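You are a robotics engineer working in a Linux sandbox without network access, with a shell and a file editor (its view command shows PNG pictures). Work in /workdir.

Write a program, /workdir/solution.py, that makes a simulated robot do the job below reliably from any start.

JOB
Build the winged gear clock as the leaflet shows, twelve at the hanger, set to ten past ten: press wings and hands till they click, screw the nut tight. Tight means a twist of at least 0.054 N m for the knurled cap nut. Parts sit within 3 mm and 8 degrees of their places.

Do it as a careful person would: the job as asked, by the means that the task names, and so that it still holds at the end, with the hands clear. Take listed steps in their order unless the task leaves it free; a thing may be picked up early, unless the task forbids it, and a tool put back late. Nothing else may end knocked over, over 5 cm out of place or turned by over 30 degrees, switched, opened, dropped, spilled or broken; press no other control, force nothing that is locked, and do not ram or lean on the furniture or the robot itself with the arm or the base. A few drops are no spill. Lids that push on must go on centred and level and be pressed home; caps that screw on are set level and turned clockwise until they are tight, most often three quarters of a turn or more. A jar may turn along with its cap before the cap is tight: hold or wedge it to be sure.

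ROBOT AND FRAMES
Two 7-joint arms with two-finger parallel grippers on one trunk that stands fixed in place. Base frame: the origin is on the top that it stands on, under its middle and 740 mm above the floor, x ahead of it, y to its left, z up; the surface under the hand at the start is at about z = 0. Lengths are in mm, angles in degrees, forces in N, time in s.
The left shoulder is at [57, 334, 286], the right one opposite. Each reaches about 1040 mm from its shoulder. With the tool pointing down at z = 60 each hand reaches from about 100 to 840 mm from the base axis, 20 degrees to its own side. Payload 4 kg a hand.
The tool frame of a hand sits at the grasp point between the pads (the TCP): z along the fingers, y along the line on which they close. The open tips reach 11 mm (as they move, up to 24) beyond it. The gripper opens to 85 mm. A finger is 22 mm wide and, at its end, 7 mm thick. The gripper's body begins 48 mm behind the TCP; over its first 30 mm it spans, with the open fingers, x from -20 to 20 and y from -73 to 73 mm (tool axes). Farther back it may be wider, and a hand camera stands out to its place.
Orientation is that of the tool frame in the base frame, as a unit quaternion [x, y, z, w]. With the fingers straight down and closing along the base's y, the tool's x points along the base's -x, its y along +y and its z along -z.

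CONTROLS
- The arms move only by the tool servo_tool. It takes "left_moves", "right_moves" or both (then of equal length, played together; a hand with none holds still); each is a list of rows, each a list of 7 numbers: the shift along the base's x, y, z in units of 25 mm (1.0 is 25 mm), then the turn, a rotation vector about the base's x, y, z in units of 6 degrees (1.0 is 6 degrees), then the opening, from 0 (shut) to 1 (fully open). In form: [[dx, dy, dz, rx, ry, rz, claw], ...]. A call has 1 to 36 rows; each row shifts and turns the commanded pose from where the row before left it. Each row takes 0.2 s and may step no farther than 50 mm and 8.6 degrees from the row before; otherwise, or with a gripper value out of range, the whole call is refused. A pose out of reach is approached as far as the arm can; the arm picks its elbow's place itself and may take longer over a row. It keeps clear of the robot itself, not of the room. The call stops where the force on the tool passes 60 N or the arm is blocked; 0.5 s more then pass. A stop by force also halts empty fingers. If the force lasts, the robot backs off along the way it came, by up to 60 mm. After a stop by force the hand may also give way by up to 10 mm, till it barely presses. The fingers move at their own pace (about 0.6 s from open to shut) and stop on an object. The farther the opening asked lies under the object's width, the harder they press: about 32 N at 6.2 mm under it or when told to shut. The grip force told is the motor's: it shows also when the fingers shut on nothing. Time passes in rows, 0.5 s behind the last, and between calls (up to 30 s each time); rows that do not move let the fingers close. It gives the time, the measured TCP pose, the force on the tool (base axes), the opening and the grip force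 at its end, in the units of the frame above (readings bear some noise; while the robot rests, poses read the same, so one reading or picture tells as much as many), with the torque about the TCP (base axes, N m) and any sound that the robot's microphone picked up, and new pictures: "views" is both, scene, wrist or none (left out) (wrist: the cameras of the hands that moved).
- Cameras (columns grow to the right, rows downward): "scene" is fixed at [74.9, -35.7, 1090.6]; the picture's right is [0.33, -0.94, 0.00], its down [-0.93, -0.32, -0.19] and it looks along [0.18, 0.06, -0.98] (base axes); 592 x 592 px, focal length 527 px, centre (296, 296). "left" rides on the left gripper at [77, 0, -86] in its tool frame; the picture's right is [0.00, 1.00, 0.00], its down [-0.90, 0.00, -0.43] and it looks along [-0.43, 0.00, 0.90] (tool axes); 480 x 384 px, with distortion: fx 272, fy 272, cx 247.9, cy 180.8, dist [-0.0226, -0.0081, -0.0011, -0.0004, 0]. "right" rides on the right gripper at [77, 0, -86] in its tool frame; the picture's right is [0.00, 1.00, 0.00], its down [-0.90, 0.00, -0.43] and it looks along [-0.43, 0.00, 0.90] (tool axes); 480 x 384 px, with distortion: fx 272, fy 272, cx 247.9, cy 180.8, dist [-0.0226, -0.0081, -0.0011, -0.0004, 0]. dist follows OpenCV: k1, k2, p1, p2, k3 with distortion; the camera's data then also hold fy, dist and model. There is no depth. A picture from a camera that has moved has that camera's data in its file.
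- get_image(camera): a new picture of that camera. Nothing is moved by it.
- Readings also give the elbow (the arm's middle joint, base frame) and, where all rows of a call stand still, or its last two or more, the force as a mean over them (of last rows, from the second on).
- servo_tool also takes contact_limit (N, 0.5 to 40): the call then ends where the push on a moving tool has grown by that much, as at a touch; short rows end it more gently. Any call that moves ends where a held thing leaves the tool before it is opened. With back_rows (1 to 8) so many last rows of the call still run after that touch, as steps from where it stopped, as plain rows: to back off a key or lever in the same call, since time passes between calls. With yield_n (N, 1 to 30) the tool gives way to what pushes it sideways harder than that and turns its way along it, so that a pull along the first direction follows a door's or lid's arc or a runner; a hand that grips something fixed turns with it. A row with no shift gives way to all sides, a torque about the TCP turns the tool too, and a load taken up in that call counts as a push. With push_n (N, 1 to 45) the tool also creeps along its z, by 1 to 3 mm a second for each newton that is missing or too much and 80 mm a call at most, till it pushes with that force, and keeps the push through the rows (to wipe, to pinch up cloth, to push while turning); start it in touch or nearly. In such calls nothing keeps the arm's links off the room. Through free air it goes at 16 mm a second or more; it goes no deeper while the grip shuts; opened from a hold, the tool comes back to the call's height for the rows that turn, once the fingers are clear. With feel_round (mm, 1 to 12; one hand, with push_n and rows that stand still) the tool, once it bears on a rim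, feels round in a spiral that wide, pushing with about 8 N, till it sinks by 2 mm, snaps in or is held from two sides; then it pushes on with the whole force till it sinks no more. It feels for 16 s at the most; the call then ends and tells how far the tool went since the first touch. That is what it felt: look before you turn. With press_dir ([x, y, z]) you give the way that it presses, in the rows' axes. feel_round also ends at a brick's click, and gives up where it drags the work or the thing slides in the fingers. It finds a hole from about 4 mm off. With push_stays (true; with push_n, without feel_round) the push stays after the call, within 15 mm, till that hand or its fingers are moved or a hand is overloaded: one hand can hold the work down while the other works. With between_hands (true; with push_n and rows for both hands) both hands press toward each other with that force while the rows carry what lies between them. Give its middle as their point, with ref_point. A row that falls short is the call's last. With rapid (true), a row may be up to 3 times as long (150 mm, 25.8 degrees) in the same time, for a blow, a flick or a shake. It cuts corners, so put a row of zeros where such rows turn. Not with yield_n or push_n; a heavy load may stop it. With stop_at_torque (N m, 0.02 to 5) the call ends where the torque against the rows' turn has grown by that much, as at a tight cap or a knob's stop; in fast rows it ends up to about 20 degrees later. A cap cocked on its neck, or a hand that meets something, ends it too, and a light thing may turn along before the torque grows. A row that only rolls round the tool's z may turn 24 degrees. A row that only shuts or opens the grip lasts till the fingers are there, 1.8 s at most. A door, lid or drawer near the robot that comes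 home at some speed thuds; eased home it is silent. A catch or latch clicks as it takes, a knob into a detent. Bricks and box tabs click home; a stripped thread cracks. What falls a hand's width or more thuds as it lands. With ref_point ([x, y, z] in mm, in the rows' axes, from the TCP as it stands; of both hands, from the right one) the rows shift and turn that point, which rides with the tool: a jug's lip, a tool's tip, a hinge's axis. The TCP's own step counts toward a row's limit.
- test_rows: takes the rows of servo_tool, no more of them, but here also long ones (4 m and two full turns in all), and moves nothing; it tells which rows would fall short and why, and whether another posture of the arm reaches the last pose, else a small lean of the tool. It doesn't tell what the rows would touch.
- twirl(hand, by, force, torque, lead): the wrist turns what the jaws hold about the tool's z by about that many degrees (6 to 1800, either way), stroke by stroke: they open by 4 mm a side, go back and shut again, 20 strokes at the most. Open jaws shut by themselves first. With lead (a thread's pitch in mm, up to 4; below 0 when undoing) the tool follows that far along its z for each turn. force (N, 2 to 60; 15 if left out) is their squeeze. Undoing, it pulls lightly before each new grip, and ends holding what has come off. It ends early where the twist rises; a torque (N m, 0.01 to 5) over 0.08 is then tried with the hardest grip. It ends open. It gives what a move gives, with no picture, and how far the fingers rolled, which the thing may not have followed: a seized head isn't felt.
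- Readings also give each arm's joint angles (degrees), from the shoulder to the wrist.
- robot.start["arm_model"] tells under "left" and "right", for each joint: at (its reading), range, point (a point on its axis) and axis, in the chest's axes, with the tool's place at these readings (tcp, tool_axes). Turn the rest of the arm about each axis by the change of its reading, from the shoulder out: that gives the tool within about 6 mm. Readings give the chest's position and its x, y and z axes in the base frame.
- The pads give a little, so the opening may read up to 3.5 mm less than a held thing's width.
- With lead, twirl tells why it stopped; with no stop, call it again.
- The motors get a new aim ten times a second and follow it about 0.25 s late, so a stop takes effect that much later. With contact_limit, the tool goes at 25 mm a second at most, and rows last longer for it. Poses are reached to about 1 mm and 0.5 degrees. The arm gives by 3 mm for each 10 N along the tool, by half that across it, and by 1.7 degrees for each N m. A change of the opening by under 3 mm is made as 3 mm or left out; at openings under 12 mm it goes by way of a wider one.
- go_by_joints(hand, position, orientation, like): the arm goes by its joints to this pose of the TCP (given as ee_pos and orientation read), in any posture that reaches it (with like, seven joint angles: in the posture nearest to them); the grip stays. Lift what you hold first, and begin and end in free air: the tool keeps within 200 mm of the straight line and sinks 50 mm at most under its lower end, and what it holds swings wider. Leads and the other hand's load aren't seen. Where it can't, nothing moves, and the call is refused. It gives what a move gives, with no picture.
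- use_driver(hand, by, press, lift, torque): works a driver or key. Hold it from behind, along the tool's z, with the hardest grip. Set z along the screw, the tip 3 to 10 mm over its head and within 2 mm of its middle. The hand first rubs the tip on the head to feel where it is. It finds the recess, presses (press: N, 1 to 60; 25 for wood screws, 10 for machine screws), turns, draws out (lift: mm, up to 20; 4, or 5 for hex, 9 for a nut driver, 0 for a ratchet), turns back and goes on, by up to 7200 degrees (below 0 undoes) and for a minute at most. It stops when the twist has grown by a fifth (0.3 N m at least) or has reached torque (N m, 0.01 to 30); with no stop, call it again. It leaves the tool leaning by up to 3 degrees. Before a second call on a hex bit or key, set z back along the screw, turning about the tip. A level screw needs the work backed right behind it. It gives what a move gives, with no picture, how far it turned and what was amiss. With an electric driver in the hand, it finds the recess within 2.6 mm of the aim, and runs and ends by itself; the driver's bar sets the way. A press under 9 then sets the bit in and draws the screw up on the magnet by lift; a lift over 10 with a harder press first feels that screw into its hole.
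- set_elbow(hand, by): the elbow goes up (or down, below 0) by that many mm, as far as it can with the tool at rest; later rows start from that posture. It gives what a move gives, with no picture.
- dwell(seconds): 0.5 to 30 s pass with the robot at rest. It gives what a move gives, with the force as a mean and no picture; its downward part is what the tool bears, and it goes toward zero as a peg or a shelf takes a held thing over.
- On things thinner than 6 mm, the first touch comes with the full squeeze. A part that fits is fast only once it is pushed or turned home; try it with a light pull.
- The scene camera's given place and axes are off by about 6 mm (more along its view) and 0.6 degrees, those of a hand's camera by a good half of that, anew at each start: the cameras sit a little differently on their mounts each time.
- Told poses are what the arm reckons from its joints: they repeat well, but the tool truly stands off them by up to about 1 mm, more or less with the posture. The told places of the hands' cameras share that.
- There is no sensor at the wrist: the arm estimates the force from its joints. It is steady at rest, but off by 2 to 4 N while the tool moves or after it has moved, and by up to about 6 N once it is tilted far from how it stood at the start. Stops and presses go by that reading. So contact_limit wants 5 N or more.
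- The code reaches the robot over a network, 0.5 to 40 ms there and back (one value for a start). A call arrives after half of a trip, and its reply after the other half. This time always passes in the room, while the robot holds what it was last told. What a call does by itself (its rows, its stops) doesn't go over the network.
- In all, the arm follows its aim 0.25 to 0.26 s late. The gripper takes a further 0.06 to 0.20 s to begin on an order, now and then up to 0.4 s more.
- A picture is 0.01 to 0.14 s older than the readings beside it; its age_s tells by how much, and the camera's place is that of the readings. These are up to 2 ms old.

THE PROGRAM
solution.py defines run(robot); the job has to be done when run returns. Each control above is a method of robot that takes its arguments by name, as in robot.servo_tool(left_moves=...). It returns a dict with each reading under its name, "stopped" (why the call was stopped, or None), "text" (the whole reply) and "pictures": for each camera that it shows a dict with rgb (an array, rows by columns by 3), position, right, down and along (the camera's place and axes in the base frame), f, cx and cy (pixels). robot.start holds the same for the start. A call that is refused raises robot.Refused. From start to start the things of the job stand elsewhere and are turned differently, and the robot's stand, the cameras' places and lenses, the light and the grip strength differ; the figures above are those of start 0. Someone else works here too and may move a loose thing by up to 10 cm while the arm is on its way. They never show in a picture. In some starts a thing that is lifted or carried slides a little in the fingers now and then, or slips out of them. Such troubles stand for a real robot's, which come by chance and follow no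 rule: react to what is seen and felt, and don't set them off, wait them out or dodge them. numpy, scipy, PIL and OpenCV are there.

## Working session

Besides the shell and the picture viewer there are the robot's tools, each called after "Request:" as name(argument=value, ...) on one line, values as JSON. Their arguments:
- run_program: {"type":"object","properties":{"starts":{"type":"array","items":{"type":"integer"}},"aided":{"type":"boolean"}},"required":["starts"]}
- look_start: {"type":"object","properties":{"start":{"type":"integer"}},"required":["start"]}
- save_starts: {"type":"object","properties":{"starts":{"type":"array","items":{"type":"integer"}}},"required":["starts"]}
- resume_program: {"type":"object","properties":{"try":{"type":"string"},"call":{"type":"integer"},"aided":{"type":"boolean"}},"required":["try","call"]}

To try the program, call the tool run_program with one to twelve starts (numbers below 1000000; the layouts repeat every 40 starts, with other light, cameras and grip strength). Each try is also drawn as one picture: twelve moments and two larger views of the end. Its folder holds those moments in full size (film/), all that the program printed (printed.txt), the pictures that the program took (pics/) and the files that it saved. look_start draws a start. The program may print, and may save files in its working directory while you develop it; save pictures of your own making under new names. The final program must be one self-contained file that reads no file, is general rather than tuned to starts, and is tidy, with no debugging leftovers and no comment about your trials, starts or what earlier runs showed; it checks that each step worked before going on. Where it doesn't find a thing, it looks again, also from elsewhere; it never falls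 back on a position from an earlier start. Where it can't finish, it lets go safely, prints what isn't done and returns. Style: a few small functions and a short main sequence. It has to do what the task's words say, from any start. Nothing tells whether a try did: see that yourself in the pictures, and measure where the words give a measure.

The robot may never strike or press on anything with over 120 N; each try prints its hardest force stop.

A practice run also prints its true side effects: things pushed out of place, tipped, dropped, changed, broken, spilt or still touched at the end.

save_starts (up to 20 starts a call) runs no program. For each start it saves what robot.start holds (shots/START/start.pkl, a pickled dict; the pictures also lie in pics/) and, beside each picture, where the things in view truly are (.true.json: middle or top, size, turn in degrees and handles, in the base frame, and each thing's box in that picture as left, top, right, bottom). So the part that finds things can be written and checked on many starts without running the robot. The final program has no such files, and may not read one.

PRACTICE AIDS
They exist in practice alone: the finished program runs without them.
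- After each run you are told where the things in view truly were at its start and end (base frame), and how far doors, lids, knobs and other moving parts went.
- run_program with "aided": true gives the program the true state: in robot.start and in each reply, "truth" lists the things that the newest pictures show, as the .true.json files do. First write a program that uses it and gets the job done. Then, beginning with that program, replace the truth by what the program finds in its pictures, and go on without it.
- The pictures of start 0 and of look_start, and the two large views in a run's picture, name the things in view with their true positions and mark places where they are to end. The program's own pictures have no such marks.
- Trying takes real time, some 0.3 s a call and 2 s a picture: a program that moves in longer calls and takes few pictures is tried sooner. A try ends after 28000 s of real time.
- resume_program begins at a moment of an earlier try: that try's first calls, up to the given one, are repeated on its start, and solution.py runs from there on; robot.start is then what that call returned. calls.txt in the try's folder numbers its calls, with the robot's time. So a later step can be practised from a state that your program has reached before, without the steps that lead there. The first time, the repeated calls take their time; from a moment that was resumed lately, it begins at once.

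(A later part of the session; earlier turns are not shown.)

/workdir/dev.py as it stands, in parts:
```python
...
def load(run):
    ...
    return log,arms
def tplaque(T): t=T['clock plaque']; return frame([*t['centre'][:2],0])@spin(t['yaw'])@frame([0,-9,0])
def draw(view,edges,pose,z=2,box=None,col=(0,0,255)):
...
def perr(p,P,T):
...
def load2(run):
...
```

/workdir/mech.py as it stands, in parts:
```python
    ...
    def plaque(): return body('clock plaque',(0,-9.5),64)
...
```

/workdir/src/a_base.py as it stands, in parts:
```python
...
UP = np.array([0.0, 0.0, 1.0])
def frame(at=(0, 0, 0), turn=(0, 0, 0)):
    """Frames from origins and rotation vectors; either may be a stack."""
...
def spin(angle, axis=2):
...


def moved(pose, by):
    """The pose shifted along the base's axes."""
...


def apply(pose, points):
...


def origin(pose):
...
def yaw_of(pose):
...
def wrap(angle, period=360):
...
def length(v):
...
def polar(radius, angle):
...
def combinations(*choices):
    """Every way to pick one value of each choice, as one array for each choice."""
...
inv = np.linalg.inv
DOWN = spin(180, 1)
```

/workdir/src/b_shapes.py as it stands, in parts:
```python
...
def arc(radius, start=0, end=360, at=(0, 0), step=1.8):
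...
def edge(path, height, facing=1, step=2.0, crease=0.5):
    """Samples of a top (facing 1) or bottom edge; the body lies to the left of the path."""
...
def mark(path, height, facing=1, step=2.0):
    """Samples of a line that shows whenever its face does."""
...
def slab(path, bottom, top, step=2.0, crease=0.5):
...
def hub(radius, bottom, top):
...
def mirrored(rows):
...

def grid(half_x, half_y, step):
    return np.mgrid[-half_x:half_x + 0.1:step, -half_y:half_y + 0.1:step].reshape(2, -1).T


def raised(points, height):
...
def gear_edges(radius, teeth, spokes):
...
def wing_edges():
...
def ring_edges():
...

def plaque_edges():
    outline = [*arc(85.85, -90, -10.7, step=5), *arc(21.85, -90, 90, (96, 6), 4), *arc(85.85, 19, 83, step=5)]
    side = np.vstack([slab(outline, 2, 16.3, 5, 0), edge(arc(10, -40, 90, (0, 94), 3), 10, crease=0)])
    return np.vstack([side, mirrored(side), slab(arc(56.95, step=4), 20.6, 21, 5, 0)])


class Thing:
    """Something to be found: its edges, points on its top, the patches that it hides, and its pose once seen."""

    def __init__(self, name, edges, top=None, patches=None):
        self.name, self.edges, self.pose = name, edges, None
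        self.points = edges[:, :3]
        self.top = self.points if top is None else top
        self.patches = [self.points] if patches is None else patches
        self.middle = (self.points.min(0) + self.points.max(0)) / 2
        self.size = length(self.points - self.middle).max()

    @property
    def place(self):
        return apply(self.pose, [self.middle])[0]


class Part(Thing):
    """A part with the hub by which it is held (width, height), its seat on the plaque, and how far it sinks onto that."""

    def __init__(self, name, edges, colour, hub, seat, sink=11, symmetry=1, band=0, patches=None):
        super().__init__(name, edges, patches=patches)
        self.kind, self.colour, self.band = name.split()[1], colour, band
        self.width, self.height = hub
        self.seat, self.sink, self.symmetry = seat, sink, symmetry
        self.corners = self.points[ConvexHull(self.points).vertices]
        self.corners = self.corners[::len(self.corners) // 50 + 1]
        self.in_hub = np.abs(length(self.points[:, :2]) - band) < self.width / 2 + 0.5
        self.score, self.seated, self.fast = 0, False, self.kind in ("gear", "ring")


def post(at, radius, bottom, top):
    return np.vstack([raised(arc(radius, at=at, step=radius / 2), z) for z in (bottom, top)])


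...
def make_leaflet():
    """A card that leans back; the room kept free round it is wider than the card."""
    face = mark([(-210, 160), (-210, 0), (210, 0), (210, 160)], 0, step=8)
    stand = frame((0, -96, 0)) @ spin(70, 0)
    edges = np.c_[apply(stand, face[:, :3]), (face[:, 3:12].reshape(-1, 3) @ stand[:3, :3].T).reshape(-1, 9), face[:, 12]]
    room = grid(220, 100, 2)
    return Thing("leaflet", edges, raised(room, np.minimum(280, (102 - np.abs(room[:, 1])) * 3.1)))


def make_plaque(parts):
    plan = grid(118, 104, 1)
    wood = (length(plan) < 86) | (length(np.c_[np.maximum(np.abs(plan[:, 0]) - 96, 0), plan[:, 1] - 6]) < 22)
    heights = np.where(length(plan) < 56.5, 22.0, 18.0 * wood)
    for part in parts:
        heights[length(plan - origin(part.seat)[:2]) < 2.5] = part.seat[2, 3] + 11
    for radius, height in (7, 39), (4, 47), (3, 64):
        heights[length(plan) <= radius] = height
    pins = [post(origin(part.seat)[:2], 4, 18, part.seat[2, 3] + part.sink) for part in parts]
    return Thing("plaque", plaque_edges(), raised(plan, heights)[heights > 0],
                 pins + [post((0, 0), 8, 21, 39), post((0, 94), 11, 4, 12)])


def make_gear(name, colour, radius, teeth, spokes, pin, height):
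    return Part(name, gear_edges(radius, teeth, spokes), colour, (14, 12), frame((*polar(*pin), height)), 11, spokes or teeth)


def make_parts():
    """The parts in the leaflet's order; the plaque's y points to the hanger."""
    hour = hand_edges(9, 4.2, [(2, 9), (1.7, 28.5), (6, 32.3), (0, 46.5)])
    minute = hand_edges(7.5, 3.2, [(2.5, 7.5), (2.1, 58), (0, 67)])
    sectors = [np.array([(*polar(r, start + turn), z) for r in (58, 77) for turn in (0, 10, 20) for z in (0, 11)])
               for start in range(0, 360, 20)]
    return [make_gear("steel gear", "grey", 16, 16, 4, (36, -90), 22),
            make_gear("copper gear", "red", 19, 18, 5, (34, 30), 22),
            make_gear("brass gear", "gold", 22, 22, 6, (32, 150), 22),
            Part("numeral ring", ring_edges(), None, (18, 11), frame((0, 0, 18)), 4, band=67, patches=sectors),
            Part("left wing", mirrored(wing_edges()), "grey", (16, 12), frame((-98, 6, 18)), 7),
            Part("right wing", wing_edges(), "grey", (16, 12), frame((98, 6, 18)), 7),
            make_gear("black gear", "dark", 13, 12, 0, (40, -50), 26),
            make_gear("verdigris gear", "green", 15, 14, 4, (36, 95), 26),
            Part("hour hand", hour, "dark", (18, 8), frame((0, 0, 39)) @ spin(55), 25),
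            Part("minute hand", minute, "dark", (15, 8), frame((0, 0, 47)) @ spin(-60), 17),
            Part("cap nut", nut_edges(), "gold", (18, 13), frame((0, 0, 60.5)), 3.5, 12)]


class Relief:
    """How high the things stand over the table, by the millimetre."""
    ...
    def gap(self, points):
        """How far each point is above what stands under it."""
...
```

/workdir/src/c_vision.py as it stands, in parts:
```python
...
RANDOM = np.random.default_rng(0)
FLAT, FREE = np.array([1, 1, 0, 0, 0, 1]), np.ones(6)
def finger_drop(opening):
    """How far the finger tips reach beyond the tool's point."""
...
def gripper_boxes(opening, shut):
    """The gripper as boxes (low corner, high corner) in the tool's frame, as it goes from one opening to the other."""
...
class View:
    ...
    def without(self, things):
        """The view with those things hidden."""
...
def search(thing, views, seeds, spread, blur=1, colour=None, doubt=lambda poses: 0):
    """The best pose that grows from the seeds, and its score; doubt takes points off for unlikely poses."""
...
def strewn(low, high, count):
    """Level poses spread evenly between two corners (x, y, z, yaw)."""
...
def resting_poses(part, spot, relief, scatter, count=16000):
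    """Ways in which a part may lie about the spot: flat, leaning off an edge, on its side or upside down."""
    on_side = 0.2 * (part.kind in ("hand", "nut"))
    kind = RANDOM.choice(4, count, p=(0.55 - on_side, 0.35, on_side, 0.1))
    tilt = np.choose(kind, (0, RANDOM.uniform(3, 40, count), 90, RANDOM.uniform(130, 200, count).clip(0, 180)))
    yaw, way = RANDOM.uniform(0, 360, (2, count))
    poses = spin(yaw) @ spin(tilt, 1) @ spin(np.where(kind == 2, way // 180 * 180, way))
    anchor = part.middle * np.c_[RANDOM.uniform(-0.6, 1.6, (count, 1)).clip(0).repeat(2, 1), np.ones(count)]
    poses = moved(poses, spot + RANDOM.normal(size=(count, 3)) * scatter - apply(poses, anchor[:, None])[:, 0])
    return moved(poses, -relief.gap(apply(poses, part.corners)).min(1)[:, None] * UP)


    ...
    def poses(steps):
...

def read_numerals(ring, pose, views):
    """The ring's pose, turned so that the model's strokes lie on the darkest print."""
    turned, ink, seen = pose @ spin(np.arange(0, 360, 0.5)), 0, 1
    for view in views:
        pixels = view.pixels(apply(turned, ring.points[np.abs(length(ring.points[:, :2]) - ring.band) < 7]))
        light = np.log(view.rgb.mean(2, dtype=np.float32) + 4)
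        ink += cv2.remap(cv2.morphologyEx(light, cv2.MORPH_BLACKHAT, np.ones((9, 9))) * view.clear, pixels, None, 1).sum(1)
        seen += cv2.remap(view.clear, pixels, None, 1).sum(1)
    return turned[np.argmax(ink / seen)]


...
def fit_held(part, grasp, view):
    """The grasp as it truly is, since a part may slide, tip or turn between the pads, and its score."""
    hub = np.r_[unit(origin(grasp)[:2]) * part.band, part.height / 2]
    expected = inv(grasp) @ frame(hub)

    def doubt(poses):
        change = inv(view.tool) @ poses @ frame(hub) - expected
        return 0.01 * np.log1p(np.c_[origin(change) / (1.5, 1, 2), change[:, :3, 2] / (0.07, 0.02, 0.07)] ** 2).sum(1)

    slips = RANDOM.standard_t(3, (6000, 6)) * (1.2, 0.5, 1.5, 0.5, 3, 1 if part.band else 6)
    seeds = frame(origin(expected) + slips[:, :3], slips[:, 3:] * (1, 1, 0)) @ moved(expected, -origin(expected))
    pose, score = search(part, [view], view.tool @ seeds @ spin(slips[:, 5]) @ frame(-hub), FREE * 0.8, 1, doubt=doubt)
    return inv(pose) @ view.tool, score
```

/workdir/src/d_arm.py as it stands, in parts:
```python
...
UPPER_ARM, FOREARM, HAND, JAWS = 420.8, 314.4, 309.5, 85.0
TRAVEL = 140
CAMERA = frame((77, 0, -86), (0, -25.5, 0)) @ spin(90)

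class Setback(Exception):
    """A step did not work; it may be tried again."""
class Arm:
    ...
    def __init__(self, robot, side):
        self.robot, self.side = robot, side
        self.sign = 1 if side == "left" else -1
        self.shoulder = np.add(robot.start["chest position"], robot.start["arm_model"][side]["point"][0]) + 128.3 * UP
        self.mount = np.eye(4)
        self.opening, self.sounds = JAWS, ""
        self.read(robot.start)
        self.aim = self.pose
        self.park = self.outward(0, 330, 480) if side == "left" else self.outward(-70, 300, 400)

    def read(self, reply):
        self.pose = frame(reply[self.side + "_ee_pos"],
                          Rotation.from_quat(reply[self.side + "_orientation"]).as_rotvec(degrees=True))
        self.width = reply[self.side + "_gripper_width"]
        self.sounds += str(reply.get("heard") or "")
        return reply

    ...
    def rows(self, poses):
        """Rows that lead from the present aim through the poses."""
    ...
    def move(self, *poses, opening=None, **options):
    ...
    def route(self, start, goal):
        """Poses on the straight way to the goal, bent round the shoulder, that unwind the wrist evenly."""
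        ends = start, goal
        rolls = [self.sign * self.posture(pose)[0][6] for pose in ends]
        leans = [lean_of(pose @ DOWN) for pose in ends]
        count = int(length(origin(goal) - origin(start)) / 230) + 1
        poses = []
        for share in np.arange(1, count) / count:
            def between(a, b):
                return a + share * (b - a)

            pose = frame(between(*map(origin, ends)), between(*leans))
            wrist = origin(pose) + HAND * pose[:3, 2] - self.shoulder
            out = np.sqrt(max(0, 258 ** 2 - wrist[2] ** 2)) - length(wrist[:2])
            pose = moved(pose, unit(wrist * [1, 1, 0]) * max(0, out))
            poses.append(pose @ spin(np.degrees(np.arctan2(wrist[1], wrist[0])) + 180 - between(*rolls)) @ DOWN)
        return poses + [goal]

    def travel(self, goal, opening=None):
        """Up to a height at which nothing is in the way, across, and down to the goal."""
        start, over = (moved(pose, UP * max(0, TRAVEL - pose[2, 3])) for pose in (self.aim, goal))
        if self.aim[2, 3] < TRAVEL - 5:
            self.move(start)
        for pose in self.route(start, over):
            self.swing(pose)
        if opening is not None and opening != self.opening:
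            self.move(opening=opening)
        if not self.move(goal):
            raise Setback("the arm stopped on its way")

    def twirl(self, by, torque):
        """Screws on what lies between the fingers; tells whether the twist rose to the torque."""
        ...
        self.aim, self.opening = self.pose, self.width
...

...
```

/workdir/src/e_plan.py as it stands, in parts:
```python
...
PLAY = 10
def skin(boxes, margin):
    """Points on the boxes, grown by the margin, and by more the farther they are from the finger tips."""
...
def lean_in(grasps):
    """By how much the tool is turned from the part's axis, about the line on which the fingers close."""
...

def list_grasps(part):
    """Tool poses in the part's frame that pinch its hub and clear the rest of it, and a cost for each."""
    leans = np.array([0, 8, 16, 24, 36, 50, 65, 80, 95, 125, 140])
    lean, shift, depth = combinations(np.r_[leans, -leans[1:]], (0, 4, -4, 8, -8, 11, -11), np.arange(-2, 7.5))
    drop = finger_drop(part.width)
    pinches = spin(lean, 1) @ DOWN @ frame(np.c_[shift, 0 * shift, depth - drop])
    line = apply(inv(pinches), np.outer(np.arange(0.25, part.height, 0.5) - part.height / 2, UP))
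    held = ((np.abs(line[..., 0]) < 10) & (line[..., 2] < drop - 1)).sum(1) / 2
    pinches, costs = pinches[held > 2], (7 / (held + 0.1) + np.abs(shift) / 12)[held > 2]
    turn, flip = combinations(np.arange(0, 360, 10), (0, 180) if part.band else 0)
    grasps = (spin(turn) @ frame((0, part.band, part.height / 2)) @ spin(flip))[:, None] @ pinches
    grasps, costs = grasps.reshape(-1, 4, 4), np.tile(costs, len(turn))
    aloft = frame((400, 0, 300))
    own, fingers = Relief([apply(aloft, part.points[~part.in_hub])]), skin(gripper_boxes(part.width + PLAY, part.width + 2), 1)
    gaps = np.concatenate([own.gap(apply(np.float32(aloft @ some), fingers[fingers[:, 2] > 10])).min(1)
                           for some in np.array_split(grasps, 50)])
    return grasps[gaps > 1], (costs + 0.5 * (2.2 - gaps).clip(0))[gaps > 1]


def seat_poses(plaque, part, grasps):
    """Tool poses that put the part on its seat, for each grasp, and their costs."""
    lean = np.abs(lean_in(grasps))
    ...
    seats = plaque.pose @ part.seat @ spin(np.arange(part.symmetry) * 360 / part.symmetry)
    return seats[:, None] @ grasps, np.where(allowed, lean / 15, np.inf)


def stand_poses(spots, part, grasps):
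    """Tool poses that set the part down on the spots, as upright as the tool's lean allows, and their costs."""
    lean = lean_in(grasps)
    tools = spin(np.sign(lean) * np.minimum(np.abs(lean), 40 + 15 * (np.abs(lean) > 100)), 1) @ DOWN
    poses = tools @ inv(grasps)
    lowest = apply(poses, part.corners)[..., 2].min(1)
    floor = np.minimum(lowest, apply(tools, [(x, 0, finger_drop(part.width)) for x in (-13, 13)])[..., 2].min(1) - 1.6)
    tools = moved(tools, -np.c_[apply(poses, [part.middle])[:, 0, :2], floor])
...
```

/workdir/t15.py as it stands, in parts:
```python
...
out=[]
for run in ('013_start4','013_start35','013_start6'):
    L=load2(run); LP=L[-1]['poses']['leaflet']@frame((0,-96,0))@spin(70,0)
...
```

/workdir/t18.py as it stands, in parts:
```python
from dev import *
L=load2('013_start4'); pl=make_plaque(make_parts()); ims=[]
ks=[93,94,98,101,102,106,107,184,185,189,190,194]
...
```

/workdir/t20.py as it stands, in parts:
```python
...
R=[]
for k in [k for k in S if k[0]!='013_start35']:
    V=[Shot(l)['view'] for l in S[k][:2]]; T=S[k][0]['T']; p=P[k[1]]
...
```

```bash
cd /workdir; python - <<'E'
s=open('src/b_shapes.py').read()
s=s.replace('''def grid(half_x''','''def placed(rows, pose):
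    return np.c_[apply(pose, rows[:, :3]), (rows[:, 3:12].reshape(-1, 3) @ pose[:3, :3].T).reshape(-1, 9), rows[:, 12]]


def grid(half_x''')
s=s.replace('''    stand = frame((0, -96, 0)) @ spin(70, 0)
    edges = np.c_[apply(stand, face[:, :3]), (face[:, 3:12].reshape(-1, 3) @ stand[:3, :3].T).reshape(-1, 9), face[:, 12]]
    room = grid(220, 100, 2)
    return Thing("leaflet", edges, raised(room, np.minimum(280, (102 - np.abs(room[:, 1])) * 3.1)))''','''    room = grid(220, 100, 2)
    return Thing("leaflet", placed(face, frame((0, -96, 0)) @ spin(70, 0)),
                 raised(room, np.minimum(280, (102 - np.abs(room[:, 1])) * 3.1)))''')
open('src/b_shapes.py','w').write(s)
E
cat > t22.py <<'E'
from dev import *
parts=make_parts(); P={p.name:p for p in parts}; pl=make_plaque(parts)
def fine():
    outline = [*arc(85.85, -90, -10.7, step=4), *arc(21.85, -90, 90, (96, 6), 2), *arc(85.85, 19, 83, step=4)]
    side = np.vstack([slab(outline, 2, 16.3, 3, 0), edge(arc(10, -40, 90, (0, 94), 2), 10, crease=0)])
    return np.vstack([side, mirrored(side), slab(arc(56.95, step=4), 20.6, 21, 5, 0)])
FINE=fine(); print(len(FINE),len(pl.edges))
def track(l,last,stride,ed):
    for p in parts: p.pose=l['poses'].get(p.name); p.seated=p.name in l['seated']
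    P0=l['poses']['plaque']; held=[p for p in parts if l['name'].startswith(p.name) and not p.seated]
    for p in held: p.pose=l['held']
    e=ed[length(ed[:,:2])>60] if P['numeral ring'].seated else ed
    e=np.vstack([e]+[placed(p.edges[::stride],inv(P0)@p.pose) for p in parts if p.seated])
    th=Thing('clock',e); v=l['view'].without([p for p in parts if p.pose is not None and not p.seated])
    def doubt(poses):
        d=inv(last)@poses
        return 0.01*np.log1p(poses[:,2,3]**2)+0.005*np.log1p((length(origin(d))**2+yaw_of(d)**2)/2)
    return search(th,[v],last@strewn((-5,-5,0,-3),(5,5,0,3),1000),FLAT*2+(0,0,1,0,0,0),1,doubt=doubt)
for run in ('013_start4','013_start35','013_start6'):
    L=load2(run); n=0
    for k,l in enumerate(L[:-1]):
        if 'put_on' in l['name'] and l['width']<22:
            nm=l['name'].split('/')[0]
            if k+1<len(L) and length(origin(L[k+1]['poses'][nm])-origin(l['pose']))>90: continue
            if l['pose'][2,3]>130: continue
            n+=1
            if n%(4 if 'gear' not in nm else 2): continue
            l['held']=L[k+1]['poses'][nm]; P0=l['poses']['plaque']; out=''
            for ed,stride in (FINE,3),:
                pose,sc=track(l,P0@frame((1,-1,0))@spin(1),stride,ed); d=inv(P0)@pose
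                t=l['T']['clock plaque']
                out+=' | %.2f %s %.1f true %s %.1f'%(sc,origin(d).round(1),yaw_of(d),(apply(pose,[[0,9,32]])[0]-t['centre'])[:2].round(1),wrap(yaw_of(pose)-t['yaw']))
            fs=[]
            for r,a in (12,0),(0,10),(25,20),(0,180):
                fs.append(track(l,moved(P0,np.r_[polar(r,RANDOM.uniform(0,360)),0])@spin(a),3,FINE)[1])
            print(run[9:],k,nm[:5],'z%.0f'%l['pose'][2,3],out,'false',np.round(fs,2),flush=True); del l['view']
E
timeout 570 python t22.py
```

```text
612 480
4 42 steel z67  | 0.54 [-0.  -0.2  0.2] 0.0 true [-0.9  0.4] 0.1 false [0.53 0.4  0.03 0.4 ]
4 49 coppe z114  | 0.48 [-0.2 -0.2 -0.3] 0.1 true [-0.7  0.5] 0.3 false [0.46 0.36 0.03 0.38]
4 51 coppe z52  | 0.40 [-0.2 -0.  -0.2] -0.1 true [-0.5  0.5] 0.1 false [0.39 0.33 0.12 0.29]
4 58 brass z68  | 0.48 [ 0.   0.2 -0.2] 1.1 true [-0.4  0.6] 0.3 false [0.46 0.3  0.04 0.31]
4 67 numer z49  | 0.28 [-0.2  0.1 -0.1] 0.2 true [-0.4  0.8] -0.0 false [0.26 0.12 0.03 0.11]
4 80 numer z114  | 0.40 [ 0.3 -0.3  0.1] 0.4 true [-0.6  0.2] 0.6 false [0.38 0.38 0.05 0.18]
4 86 numer z61  | 0.36 [ 0.1  0.1 -0.1] 0.1 true [-1.1  0.1] 0.6 false [0.34 0.34 0.08 0.14]
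4 92 numer z49  | 0.34 [-0.4  0.1 -0.2] 0.0 true [-1.   0.1] 0.6 false [0.33 0.33 0.03 0.14]
4 103 left  z114  | 0.42 [-0.3 -0.2  0. ] -0.2 true [-1.2  0.9] 0.0 false [0.4  0.41 0.03 0.17]
4 109 left  z63  | 0.35 [-0.3  0.1  0. ] 0.2 true [-1.1  1.4] -0.0 false [0.34 0.34 0.07 0.18]
4 117 left  z111  | 0.41 [ 0.2 -0.   0.2] -0.1 true [-0.7  0.7] 0.0 false [0.39 0.4  0.04 0.23]
4 125 left  z111  | 0.40 [-0.2  0.1 -0.1] 0.0 true [-0.8  1.2] 0.0 false [0.39 0.39 0.07 0.18]
4 134 left  z49  | 0.34 [0.  0.3 0.2] 1.1 true [0.2 1.2] 1.0 false [0.33 0.33 0.04 0.17]
4 142 left  z114  | 0.41 [-0.2  0.   0.3] -0.1 true [-0.9  0.4] -0.4 false [0.4  0.4  0.06 0.2 ]
4 148 left  z64  | 0.36 [0.  0.1 0.4] 0.2 true [-1.2  0.8] -0.2 false [0.34 0.34 0.06 0.17]
4 156 left  z116  | 0.41 [-0.1  0.3  0.1] 0.2 true [-0.3  1. ] 0.1 false [0.4  0.4  0.02 0.16]
4 164 left  z117  | 0.42 [ 0.3 -0.1 -0.1] -0.2 true [-0.4  0.6] 0.1 false [0.4  0.4  0.06 0.21]
4 173 left  z48  | 0.35 [0.2 0.4 1. ] 0.3 true [-0.5  1.1] 0.2 false [0.33 0.33 0.03 0.17]
4 181 left  z113  | 0.43 [-0.2 -0.1  0. ] 0.1 true [-0.3  1.1] 0.4 false [0.42 0.42 0.02 0.2 ]
4 195 right z64  | 0.19 [-0.1 -0.1  0.2] 0.0 true [-0.4  1.1] 0.4 false [0.18 0.18 0.03 0.11]
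4 207 right z113  | 0.22 [-0.2 -0.   0.2] 0.2 true [-0.5  1.2] 0.7 false [0.2  0.21 0.06 0.08]
35 38 steel z69  | 0.56 [ 0.  -0.5 -0.1] -0.0 true [0.1 0.1] 0.4 false [0.54 0.43 0.05 0.42]
35 45 coppe z114  | 0.47 [-0.3  0.1 -0.4] -0.3 true [ 0.4 -0.2] -0.8 false [0.45 0.46 0.05 0.39]
35 47 coppe z52  | 0.41 [ 0.1  0.3 -0.4] -0.0 true [ 0.4 -0.4] 0.3 false [0.4  0.29 0.04 0.39]
35 56 brass z67  | 0.37 [-0.2  0.1 -0.1] 0.0 true [-0.5  0. ] 0.8 false [0.35 0.31 0.03 0.28]
35 65 numer z48  | 0.33 [ 0.1  0.1 -0.1] 0.1 true [ 0.  -0.6] 0.5 false [0.32 0.32 0.03 0.12]
35 73 numer z58  | 0.34 [-0.1  0.3 -0.3] 0.0 true [ 0.2 -0.5] 0.5 false [0.33 0.33 0.04 0.13]
35 81 numer z58  | 0.34 [0.2 0.1 0.3] -0.0 true [ 0.2 -0.5] 0.5 false [0.32 0.33 0.02 0.14]
35 94 numer z47  | 0.35 [ 0.2  0.  -0.2] 0.2 true [ 0.1 -0.5] 0.4 false [0.33 0.33 0.05 0.13]
35 102 numer z115  | 0.40 [ 0.4 -0.1 -0.2] 0.1 true [-0.2 -0.1] -0.4 false [0.38 0.38 0.06 0.21]
35 108 numer z56  | 0.35 [ 0.2  0.4 -0.1] -0.0 true [ 0.1 -0.4] -0.5 false [0.34 0.34 0.04 0.13]
35 116 numer z115  | 0.40 [ 0.   0.1 -0.2] -0.0 true [-0. -0.] -0.5 false [0.39 0.39 0.03 0.18]
35 122 numer z57  | 0.33 [0.2 0.5 0.1] -0.1 true [ 0.1 -0.4] -0.5 false [0.32 0.32 0.03 0.11]
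35 130 numer z56  | 0.34 [ 0.4  0.4 -0. ] -0.0 true [-0.2 -0.6] -0.4 false [0.32 0.33 0.03 0.12]
35 141 numer z58  | 0.37 [ 0.5  0.1 -0.1] 0.0 true [-0.1 -0.4] -0.5 false [0.36 0.36 0.02 0.11]
35 152 left  z116  | 0.44 [-0.1  0.2  0.2] -0.2 true [ 0. -0.] -0.7 false [0.42 0.42 0.03 0.18]
35 160 left  z115  | 0.43 [0.3 0.2 0.2] -0.2 true [ 0.  -0.1] -0.6 false [0.41 0.41 0.06 0.18]
35 171 left  z115  | 0.43 [-0.1  0.1 -0.1] -0.3 true [ 0.1 -0.1] -0.7 false [0.42 0.42 0.07 0.23]
35 179 left  z115  | 0.42 [-0.   0.3  0.1] -0.1 true [ 0.3 -0.1] -0.7 false [0.41 0.41 0.05 0.22]
35 190 left  z114  | 0.44 [0.2 0.3 0.1] -0.3 true [ 0.1 -0.2] -0.7 false [0.42 0.42 0.03 0.22]
35 198 left  z115  | 0.43 [-0.3  0.4  0.2] -0.2 true [ 0.5 -0. ] -0.7 false [0.41 0.41 0.03 0.22]
35 209 left  z116  | 0.43 [ 0.1 -0.4  0.3] -0.2 true [-0.1  0.1] -0.7 false [0.41 0.41 0.09 0.22]
35 217 left  z117  | 0.42 [-0.  -0.1  0.1] -0.1 true [ 0.1 -0.1] -0.7 false [0.4  0.41 0.04 0.18]
35 226 left  z66  | 0.39 [ 0.1 -0.   0.1] -0.2 true [0.1 0.1] -0.6 false [0.38 0.38 0.03 0.19]
35 232 left  z54  | 0.38 [0.4 0.3 0.1] -0.3 true [-0.1 -0.4] 0.2 false [0.36 0.36 0.04 0.19]
35 240 left  z118  | 0.42 [ 0.  -0.  -0.3] -0.3 true [-0.2 -0.2] 0.1 false [0.4  0.4  0.02 0.18]
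35 246 left  z55  | 0.37 [-0.1 -0.3  0.1] -0.1 true [-0.1 -0.2] 0.2 false [0.36 0.36 0.07 0.19]
35 254 left  z119  | 0.41 [ 0.2 -0.1  0. ] -0.3 true [-0.1 -0.2] 0.2 false [0.4  0.4  0.04 0.21]
35 260 left  z68  | 0.37 [ 0.3 -0.3 -0.1] -0.4 true [-0.1 -0.2] 0.0 false [0.35 0.35 0.04 0.19]
35 266 left  z50  | 0.35 [-0.   0.1  0.3] -0.3 true [-0.  -0.2] -0.0 false [0.34 0.34 0.06 0.19]
35 275 left  z115  | 0.42 [-0.  -0.4 -0.2] -0.3 true [-0.3  0.1] 0.0 false [0.4  0.4  0.02 0.22]
35 279 left  z64  | 0.38 [0.4 0.1 0.2] 0.0 true [-0.8 -0.2] -0.3 false [0.36 0.37 0.06 0.21]
35 283 left  z54  | 0.36 [0.6 0.2 0.7] -0.1 true [-0.4 -0.4] -0.3 false [0.34 0.35 0.08 0.2 ]
35 292 left  z115  | 0.21 [-0.2 -0.3 -0.4] -0.5 true [-0.3  0.2] -0.8 false [0.19 0.19 0.09 0.14]
35 304 left  z117  | 0.19 [ 0.2 -0.  -0.5] -0.6 true [-0.4 -0. ] -0.9 false [0.18 0.18 0.04 0.12]
35 319 left  z114  | 0.20 [ 0.6 -0.4  0.1] -0.2 true [-0.6 -0. ] -0.5 false [0.18 0.19 0.02 0.12]
35 331 left  z116  | 0.17 [0.  0.2 0. ] -0.0 true [-0.3 -0. ] -0.3 false [0.16 0.13 0.03 0.11]
35 346 left  z115  | 0.19 [ 0.  -0.2 -0.1] -0.5 true [-0.3  0. ] -0.8 false [0.18 0.18 0.04 0.11]
35 358 left  z117  | 0.21 [ 0.1 -0.3  0.3] -0.3 true [-0.6  0.2] -0.6 false [0.19 0.19 0.04 0.14]
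35 373 left  z115  | 0.21 [ 0.4 -0.1 -0.3] -0.6 true [-0.6 -0.1] -0.9 false [0.2  0.2  0.09 0.14]
35 385 left  z115  | 0.18 [ 0.1  0.1 -0.2] -0.7 true [-0.2 -0.1] -1.1 false [0.17 0.17 0.03 0.12]
6 38 steel z67  | 0.44 [-0.1  0.1 -0.1] -0.1 true [ 1.3 -0.3] -0.4 false [0.42 0.35 0.04 0.39]
6 45 coppe z115  | 0.50 [0.1 0.4 0. ] -0.1 true [ 1.5 -0.4] 0.6 false [0.48 0.36 0.05 0.34]
6 47 coppe z69  | 0.45 [-0.2  0.2 -0.2] 0.1 true [ 1.4 -0.3] 0.7 false [0.44 0.32 0.02 0.38]
6 54 brass z114  | 0.44 [ 0.1  0.1 -0.1] -0.1 true [ 1.4 -0.3] 0.6 false [0.43 0.43 0.03 0.31]
6 56 brass z52  | 0.36 [-0.2  0.1 -0.3] 0.2 true [ 1.4 -0. ] 0.9 false [0.34 0.21 0.04 0.28]
6 63 numer z58  | 0.32 [-0.1  0.2  0.3] 0.0 true [ 1.4 -0.1] 0.7 false [0.31 0.31 0.03 0.11]
6 71 numer z118  | 0.43 [-0.1 -0.1 -0.2] 0.1 true [ 1.3 -0.1] 0.7 false [0.42 0.42 0.03 0.18]
6 77 numer z60  | 0.34 [ 0.3 -0.1  0.1] 0.1 true [ 1.1 -0.3] 0.7 false [0.32 0.32 0.04 0.14]
6 83 numer z50  | 0.31 [-0.   0.1 -0.4] 0.2 true [1.2 0.1] 0.7 false [0.29 0.3  0.02 0.09]
6 91 numer z118  | 0.42 [ 0.2 -0.2 -0. ] 0.2 true [ 1.3 -0.2] 0.7 false [0.4  0.4  0.06 0.19]
6 97 numer z60  | 0.34 [-0.   0.4 -0.2] 0.0 true [ 1.4 -0.2] 0.7 false [0.32 0.32 0.04 0.13]
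6 105 numer z118  | 0.42 [-0.  -0.1  0.1] -0.0 true [ 1.2 -0.2] 0.7 false [0.4  0.41 0.03 0.19]
6 116 numer z56  | 0.32 [-0.1 -0.  -0.1] -0.3 true [-0.2 -0.3] -0.0 false [0.31 0.31 0.08 0.12]
6 124 numer z56  | 0.32 [0.1 0.4 0.4] -0.3 true [-0.1 -0.6] -0.1 false [0.3  0.31 0.08 0.11]
6 138 numer z56  | 0.33 [ 0.1 -0.2  0.2] -0.2 true [-0.1 -0.3] -0.1 false [0.31 0.31 0.04 0.12]
6 146 numer z60  | 0.32 [-0.   0.2 -0.1] -0.1 true [ 0.1 -0.6] -0.0 false [0.3  0.31 0.04 0.12]
6 167 numer z56  | 0.32 [ 0.1 -0.1 -0.2] -0.0 true [-0.2 -0.4] -0.0 false [0.3  0.31 0.05 0.1 ]
6 175 numer z57  | 0.31 [ 0.  0. -0.] -0.2 true [ 0.  -0.6] -0.0 false [0.3  0.3  0.04 0.13]
6 186 numer z57  | 0.31 [0.2 0.2 0.1] -0.0 true [ 0.  -0.7] 0.0 false [0.3  0.3  0.04 0.12]
6 194 numer z58  | 0.32 [-0.2 -0.3 -0.2] -0.0 true [-0.1 -0.5] 0.1 false [0.31 0.31 0.04 0.12]
6 205 numer z114  | 0.42 [-0.   0.2  0.2] 0.0 true [ 0.5 -0.9] 0.1 false [0.4  0.4  0.04 0.23]
6 215 numer z58  | 0.33 [0.3 0.6 0.4] 0.1 true [-0.1 -0.5] 0.2 false [0.31 0.31 0.04 0.13]
6 223 numer z56  | 0.32 [ 0.2  0.4 -0.3] 0.2 true [-0.1 -0.6] 0.3 false [0.3  0.3  0.04 0.13]
6 234 numer z59  | 0.32 [-0.  -0.1  0. ] -0.2 true [-0.1 -0.5] 0.0 false [0.31 0.31 0.04 0.12]
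6 242 numer z58  | 0.32 [-0.5  0.1  0.1] -0.1 true [-0.1 -0.3] 0.0 false [0.3  0.31 0.04 0.12]
```

```bash
cd /workdir; for s in 4 6 35; do sed -n 1,17p runs/013_start$s/printed.txt | grep "recognise\|see_ring" | cut -c1-200; python - <<E
from dev import *
L=load2('013_start$s'); P={p.name:p for p in make_parts()}
l=L[40]
for n in ('hour hand','minute hand','black gear','cap nut'): print(n, l['poses'].get(n) is not None and perr(P[n],l['poses'][n],L[-1]['T']))
E
done
```

```text
  72   144  see_ring #15 0.35 err [-1.9  0.7 -1.1] t1/0 y-0
  81   170  recognise #17 [ 270. -321.   12.] ['brass 0.51', 'cap n 0.21'] missing 9
  89   189  recognise #19 [ 190. -179.   12.] ['steel 0.15-', 'coppe 0.50', 'left  0.13-', 'right 0.14-', 'black 0.13-', 'minut 0.13-'] missing 8
  99   210  recognise #21 [468. 308.  12.] ['left  0.16-', 'right 0.31', 'hour  0.16-', 'minut 0.16-'] missing 7
 111   236  recognise #23 [ 360. -321.   12.] ['steel 0.14', 'hour  0.16-', 'cap n 0.58'] missing 6
 119   257  recognise #25 [ 305. -235.   12.] ['steel 0.38', 'black 0.24', 'hour  0.16-', 'minut 0.14-'] missing 5
 134   289  recognise #27 [ 192. -312.   12.] ['verdi 0.43'] missing 4
 145   312  recognise #29 [473. 398.  12.] ['left  0.35', 'right 0.15-', 'black 0.13-', 'hour  0.15', 'minut 0.16-'] missing 3
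 155   331  recognise #31 [ 415. -176.   12.] ['steel 0.14-', 'right 0.13-', 'black 0.21-', 'hour  0.23', 'minut 0.44'] missing 2
 163   347  recognise #33 [360.  -5.  12.] [] missing 2
 172   364  recognise #35 [ 190. -240.   12.] ['left  0.14-', 'right 0.13-', 'black 0.43', 'hour  0.12-', 'minut 0.15-'] missing 1
 180   378  recognise #37 [ 244. -185.   12.] ['steel 0.13-', 'black 0.14-', 'hour  0.42', 'minut 0.17-'] missing 0
hour hand (array([5.68, 9.21, 0.99]), np.float64(1.014739575791277), np.float64(-1.3162989358823722))
minute hand (array([-0.39,  3.77,  0.93]), np.float64(0.5723144184848844), np.float64(0.14866426876704963))
black gear (array([-1.22,  2.85,  0.73]), np.float64(0.31808692933480115), np.float64(0.6543100455469926))
cap nut (array([-1.04,  2.48, -0.04]), np.float64(0.4502690329274322), np.float64(0.0))
  71   140  see_ring #15 0.36 err [ 0.1 -0.8  0.5] t1/0 y-1
  84   171  recognise #17 [ 362. -634.   12.] ['brass 0.47', 'cap n 0.21'] missing 9
  92   189  recognise #19 [ 239. -446.   12.] ['coppe 0.41', 'left  0.14-', 'right 0.18-'] missing 8
 100   206  recognise #21 [ 252. -630.   12.] ['verdi 0.42', 'hour  0.13'] missing 7
 112   231  recognise #23 [386. 176.  12.] ['left  0.31', 'right 0.14-', 'hour  0.14-', 'minut 0.13-'] missing 6
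 124   256  recognise #25 [ 346. -560.   12.] ['steel 0.38', 'black 0.24', 'hour  0.16-', 'minut 0.14-'] missing 5
 134   277  recognise #27 [423.  40.  12.] ['left  0.15-', 'right 0.35', 'black 0.12-', 'minut 0.13-'] missing 4
 144   298  recognise #29 [ 493. -620.   12.] ['steel 0.16', 'left  0.13-', 'black 0.16', 'hour  0.18', 'minut 0.12-', 'cap n 0.56'] missing 2
 153   320  recognise #31 [ 229. -538.   12.] ['steel 0.12-', 'black 0.42', 'hour  0.15-', 'minut 0.14-'] missing 1
 162   340  recognise #33 [ 457. -464.   12.] ['steel 0.14-', 'left  0.12-', 'right 0.13-', 'black 0.18-', 'hour  0.19', 'minut 0.43'] missing 0
 170   358     recognise #35 [ 342. -562.   15.] ['steel 0.39', 'black 0.26', 'hour  0.16-', 'minut 0.15-'] missing 0
hour hand (array([ 173.  , -113.55,    2.53]), np.float64(63.50278597445505), np.float64(179.37180510715893))
minute hand (array([ 0.68, -0.34,  0.35]), np.float64(2.0511863701065827), np.float64(0.24948770610797055))
black gear (array([ 1.42, -1.11,  0.46]), np.float64(0.21959464968176753), np.float64(0.4924950149335814))
cap nut (array([ 0.92, -0.73,  0.29]), np.float64(0.47846358949849865), np.float64(0.0))
  72   143  see_ring #15 0.35 err [-2.1  3.4 -3.8] t2/0 y2
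  81   168  recognise #17 [ 305. -312.   12.] ['brass 0.51', 'black 0.14-', 'hour  0.14', 'minut 0.17', 'cap n 0.21'] missing 9
  89   187  recognise #19 [ 195. -150.   12.] ['steel 0.17-', 'coppe 0.50', 'right 0.13-', 'black 0.15-', 'minut 0.15-'] missing 8
  98   209  recognise #21 [ 448. -126.   12.] ['steel 0.13-', 'left  0.14-', 'right 0.13-', 'black 0.22-', 'hour  0.23', 'minut 0.41'] missing 7
 107   238  recognise #23 [ 216. -287.   12.] ['steel 0.14-', 'verdi 0.42', 'hour  0.15-', 'minut 0.16-'] missing 6
 122   269  recognise #25 [ 482. -332.   12.] ['left  0.13-', 'right 0.13-', 'hour  0.13-', 'minut 0.21-', 'cap n 0.55'] missing 5
 135   295  recognise #27 [451. 343.  12.] ['steel 0.13-', 'left  0.17', 'right 0.32', 'black 0.13-', 'hour  0.18', 'minut 0.17-'] missing 2
 145   315  recognise #29 [ 368. -231.   12.] ['steel 0.36', 'black 0.22', 'hour  0.14-', 'minut 0.12-'] missing 1
 156   336  recognise #31 [464. 492.  12.] ['left  0.39', 'right 0.16-', 'black 0.13-', 'hour  0.18', 'minut 0.21'] missing 1
 167   356  recognise #33 [ 214. -228.   12.] ['steel 0.16', 'left  0.13', 'black 0.40', 'hour  0.13-', 'minut 0.14-'] missing 0
 175   370     recognise #35 [ 361. -226.   14.] ['steel 0.38', 'black 0.23', 'hour  0.15-'] missing 0
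hour hand (array([169.51, 694.69,   4.34]), np.float64(91.69425609947139), np.float64(-100.49844748481303))
minute hand (array([-0.17,  0.48, -0.28]), np.float64(2.105436526921455), np.float64(-0.6654085140572192))
black gear (array([-0.33,  0.09,  0.03]), np.float64(0.7981812424508499), np.float64(-0.03778371173724793))
cap nut (array([-0.81,  1.48,  0.02]), np.float64(1.1860071234977299), np.float64(0.0))
```

```bash
cd /workdir; python - <<'E'
def sub(path, *pairs):
    s=open(path).read()
    for a,b in pairs:
        if isinstance(a,tuple):
            i=s.index(a[0]); j=s.index(a[1],i+1) if a[1] else len(s); s=s[:i]+b+s[j:]
        else:
            assert s.count(a)==1,(path,a,s.count(a)); s=s.replace(a,b)
    open(path,'w').write(s)
open('ed.py','w').write('''def sub(path, *pairs):
    s=open(path).read()
    for a,b in pairs:
        if isinstance(a,tuple):
            i=s.index(a[0]); j=s.index(a[1],i+1) if a[1] else len(s); s=s[:i]+b+s[j:]
        else:
            assert s.count(a)==1,(path,a,s.count(a)); s=s.replace(a,b)
    open(path,'w').write(s)
''')
sub('src/b_shapes.py',
(('def plaque_edges():','class Thing:'),'''def plaque_edges():
    outline = [*arc(85.85, -90, -10.7, step=4), *arc(21.85, -90, 90, (96, 6), 2), *arc(85.85, 19, 83, step=4)]
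    side = np.vstack([slab(outline, 2, 16.3, 3, 0), edge(arc(10, -40, 90, (0, 94), 2), 10, crease=0)])
    return np.vstack([side, mirrored(side)])


'''),
(('class Part(Thing):','def post('),'''class Handle:
    """Where a part can be pinched: the width and height there, and frames at its middle with y across it."""

    def __init__(self, width, height, frames):
        self.width, self.height, self.frames = width, height, frames


class Part(Thing):
    """A part with its hub (width, height), its seat on the plaque, and how far it sinks onto that.
    The socket is what shows of the seat while that is empty; the rim is a handle for turning the part over."""

    def __init__(self, name, edges, colour, hub, seat, sink, socket=(), rim=None, symmetry=1, band=0, patches=None):
        super().__init__(name, edges, patches=patches)
        self.kind, self.colour, self.band = name.split()[1], colour, band
        self.seat, self.sink, self.symmetry = seat, sink, symmetry
        self.socket = placed(np.reshape(socket, (-1, 13)), seat)
        turn, flip = combinations(np.arange(0, 360, 10), (0, 180) if band else 0)
        self.hub = self.handle = Handle(*hub, spin(turn) @ frame((0, band, hub[1] / 2)) @ spin(flip))
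        self.rim = rim or self.hub
        self.corners = self.points[ConvexHull(self.points).vertices]
        self.corners = self.corners[::len(self.corners) // 50 + 1]
        self.in_hub = np.abs(length(self.points[:, :2]) - band) < hub[0] / 2 + 0.5
        self.score, self.seated, self.fast = 0, False, self.kind in ("gear", "ring")


'''),
('''    return Thing("plaque", plaque_edges(), raised(plan, heights)[heights > 0],
                 pins +''','''    return Thing("plaque", np.vstack([plaque_edges()] + [part.socket for part in parts]), raised(plan, heights)[heights > 0],
                 pins +'''),
(('def make_gear(','def make_parts'),'''def make_gear(name, colour, radius, teeth, spokes, pin, height):
    return Part(name, gear_edges(radius, teeth, spokes), colour, (14, 12), frame((*polar(*pin), height)), 11,
                mark(arc(radius, step=3), 21 - height, step=3),
                Handle(2 * radius - 1, 3, spin(np.arange(0, 360, 10)) @ frame(1.5 * UP)), spokes or teeth)


def make_wing(name, edges, side):
    return Part(name, edges, "grey", (16, 12), frame((98 * side, 6, 18)), 7, hub(2.3, 0, 5.5),
                Handle(36, 3, frame((22 * side, 10, 2)) @ spin(30 * side + np.array([0, 180]))))


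'''),
(('            Part("numeral ring"','            make_gear("black'),'''            Part("numeral ring", ring_edges(), None, (18, 11), frame((0, 0, 18)), 4, slab(arc(56.95, step=4), 2.6, 3, 5, 0),
                 band=67, patches=sectors),
            make_wing("left wing", mirrored(wing_edges()), -1),
            make_wing("right wing", wing_edges(), 1),
'''),
('frame((0, 0, 60.5)), 3.5, 12)]','frame((0, 0, 60.5)), 3.5, symmetry=12)]'))

sub('src/c_vision.py',
('RANDOM.uniform(130, 200, count)','RANDOM.uniform(120, 200, count)'),
('part.band, part.height / 2]','part.band, part.hub.height / 2]'),
('''change[:, :3, 2] / (0.07, 0.02, 0.07)] ** 2).sum(1)''','''change[:, :3, 2] / (0.07, 0.02, 0.07),
                                     length(change[:, :3, 0]) / 0.15] ** 2).sum(1)'''),
('''def read_numerals(''','''def track_plaque(plaque, views):
    """The plaque's pose and its score, where it is thought not to have moved much."""
    def doubt(poses):
        change = inv(plaque.pose) @ poses
        return 0.01 * np.log1p(poses[:, 2, 3] ** 2) + 0.005 * np.log1p((length(origin(change)) ** 2 + yaw_of(change) ** 2) / 2)

    steps = RANDOM.standard_cauchy((1500, 3))
    return search(plaque, views, plaque.pose @ frame(steps * (2, 2, 0), steps * (0, 0, 3)), FLAT * 2 + (0, 0, 1, 0, 0, 0), 1,
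                  doubt=doubt)


def find_plaque(plaque, views, low, high):
    """The plaque's pose and its score, anywhere between the two corners."""
    pose, _ = search(plaque, views, strewn((*low, 0, 0), (*high, 0, 360), 40000), FLAT * 4, 2)
    return search(plaque, views, pose @ spin(np.arange(0, 360, 3)), FLAT * 3, 2)


def read_numerals('''))

sub('src/d_arm.py',
('TRAVEL = 140\n','CLEAR = 80\nFINGER_TIPS = combinations((-11, 11), (-50, 50), 24).T\n'),
('''        self.opening, self.sounds = JAWS, ""
''','''        self.opening, self.sounds, self.load = JAWS, "", FINGER_TIPS
'''),
('''        self.width = reply[self.side + "_gripper_width"]
''','''        self.width, self.joints = reply[self.side + "_gripper_width"], reply[self.side + "_joint angles"]
'''),
('''        count = int(length(origin(goal) - origin(start)) / 230) + 1
''','''        count = int(max(length(origin(goal) - origin(start)) / 130, abs(rolls[1] - rolls[0]) / 65)) + 1
'''),
(('    def travel(self','    def twirl('),'''    def aloft(self, pose):
        """The pose, raised till the fingers and what they hold pass over everything."""
        return moved(pose, np.maximum(0, CLEAR - apply(pose, self.load)[..., 2].min(-1))[..., None] * UP)

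    def travel(self, goal, opening=None):
        """Up, across, and down to the goal; with a halt at each corner, so that it is not cut."""
        start, over = self.aloft(self.aim), self.aloft(goal)
        across = [start] * 2 + [self.aloft(pose) for pose in self.route(start, over)]
        if not (self.move(*across, opening=opening) and (np.allclose(over, goal) or self.move(goal))):
            raise Setback("the arm stopped on its way")

'''))

sub('src/e_plan.py',
(('def list_grasps(','def seat_poses'),'''def list_grasps(part):
    """Tool poses in the part's frame that pinch its handle and clear the rest of it, and a cost for each."""
    handle, drop = part.handle, finger_drop(part.handle.width)
    leans = np.array([0, 8, 16, 24, 36, 50, 65, 80, 95, 120, 130, 140])
    lean, shift, depth = combinations(np.r_[leans, -leans[1:]], (0, 4, -4, 8, -8, 11, -11), np.arange(-2, 7.5))
    pinches = spin(lean, 1) @ DOWN @ frame(np.c_[shift, 0 * shift, depth - drop])
    line = apply(inv(pinches), np.outer(np.arange(0.25, handle.height, 0.5) - handle.height / 2, UP))
    held = ((np.abs(line[..., 0]) < 10) & (line[..., 2] < drop - 1)).sum(1) / 2
    costs = 7 / (held + 0.1) + np.abs(shift) / 12 + (handle is not part.hub) * (7 - depth) / 2
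    grasps, costs = (handle.frames[:, None] @ pinches[held > 2]).reshape(-1, 4, 4), np.tile(costs[held > 2], len(handle.frames))
    aloft, fingers = frame((400, 0, 300)), skin(gripper_boxes(handle.width + PLAY, handle.width + 4), 1)
    own = Relief([apply(aloft, part.points[~part.in_hub & (handle is part.hub)])])
    gaps = np.concatenate([own.gap(apply(np.float32(aloft @ some), fingers[fingers[:, 2] > 10])).min(1)
                           for some in np.array_split(grasps, 50)])
    return grasps[gaps > 1], (costs + 0.5 * (2.2 - gaps).clip(0))[gaps > 1]


'''.replace('handle.width + 4','handle.width + 2')),
('''    return seats[:, None] @ grasps, np.where(allowed, lean / 15, np.inf)''','''    return seats[:, None] @ grasps, np.where(allowed & (part.handle is part.hub), lean / 15, np.inf)'''),
('''    """Tool poses that set the part down on the spots, as upright as the tool's lean allows, and their costs."""
    lean = lean_in(grasps)
    tools = spin(np.sign(lean) * np.minimum(np.abs(lean), 40 + 15 * (np.abs(lean) > 100)), 1) @ DOWN
''','''    """Tool poses that set the part down on the spots, as upright as the camera lets the tool lean, and their costs."""
    tools = spin(lean_in(grasps).clip(-40, 60), 1) @ DOWN
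'''),
('finger_drop(part.width)) for x','finger_drop(part.handle.width)) for x'))
E
python - <<'E'
from dev import *
for a in -40,40: print(a, origin(spin(a,1)@DOWN@CAMERA), lean_in(spin(a,1)@DOWN))
E
python - <<'E'
import pickle
s=pickle.load(open('/workdir/shots/0/start.pkl','rb')); print([k for k in s])
E
```

```text
-40 [-114.27    0.     16.39] -40.00000000000001
40 [ -3.71   0.   115.37] 39.99999999999999
['stopped', 'text', 'time_s', 'left_ee_pos', 'left_orientation', 'left_ft_force', 'left_torque', 'left_gripper_width', 'left_grasp_force', 'left_joint angles', 'left_elbow', 'right_ee_pos', 'right_orientation', 'right_ft_force', 'right_torque', 'right_gripper_width', 'right_grasp_force', 'right_joint angles', 'right_elbow', 'chest position', 'chest axes', 'pictures', 'arm_model']
```

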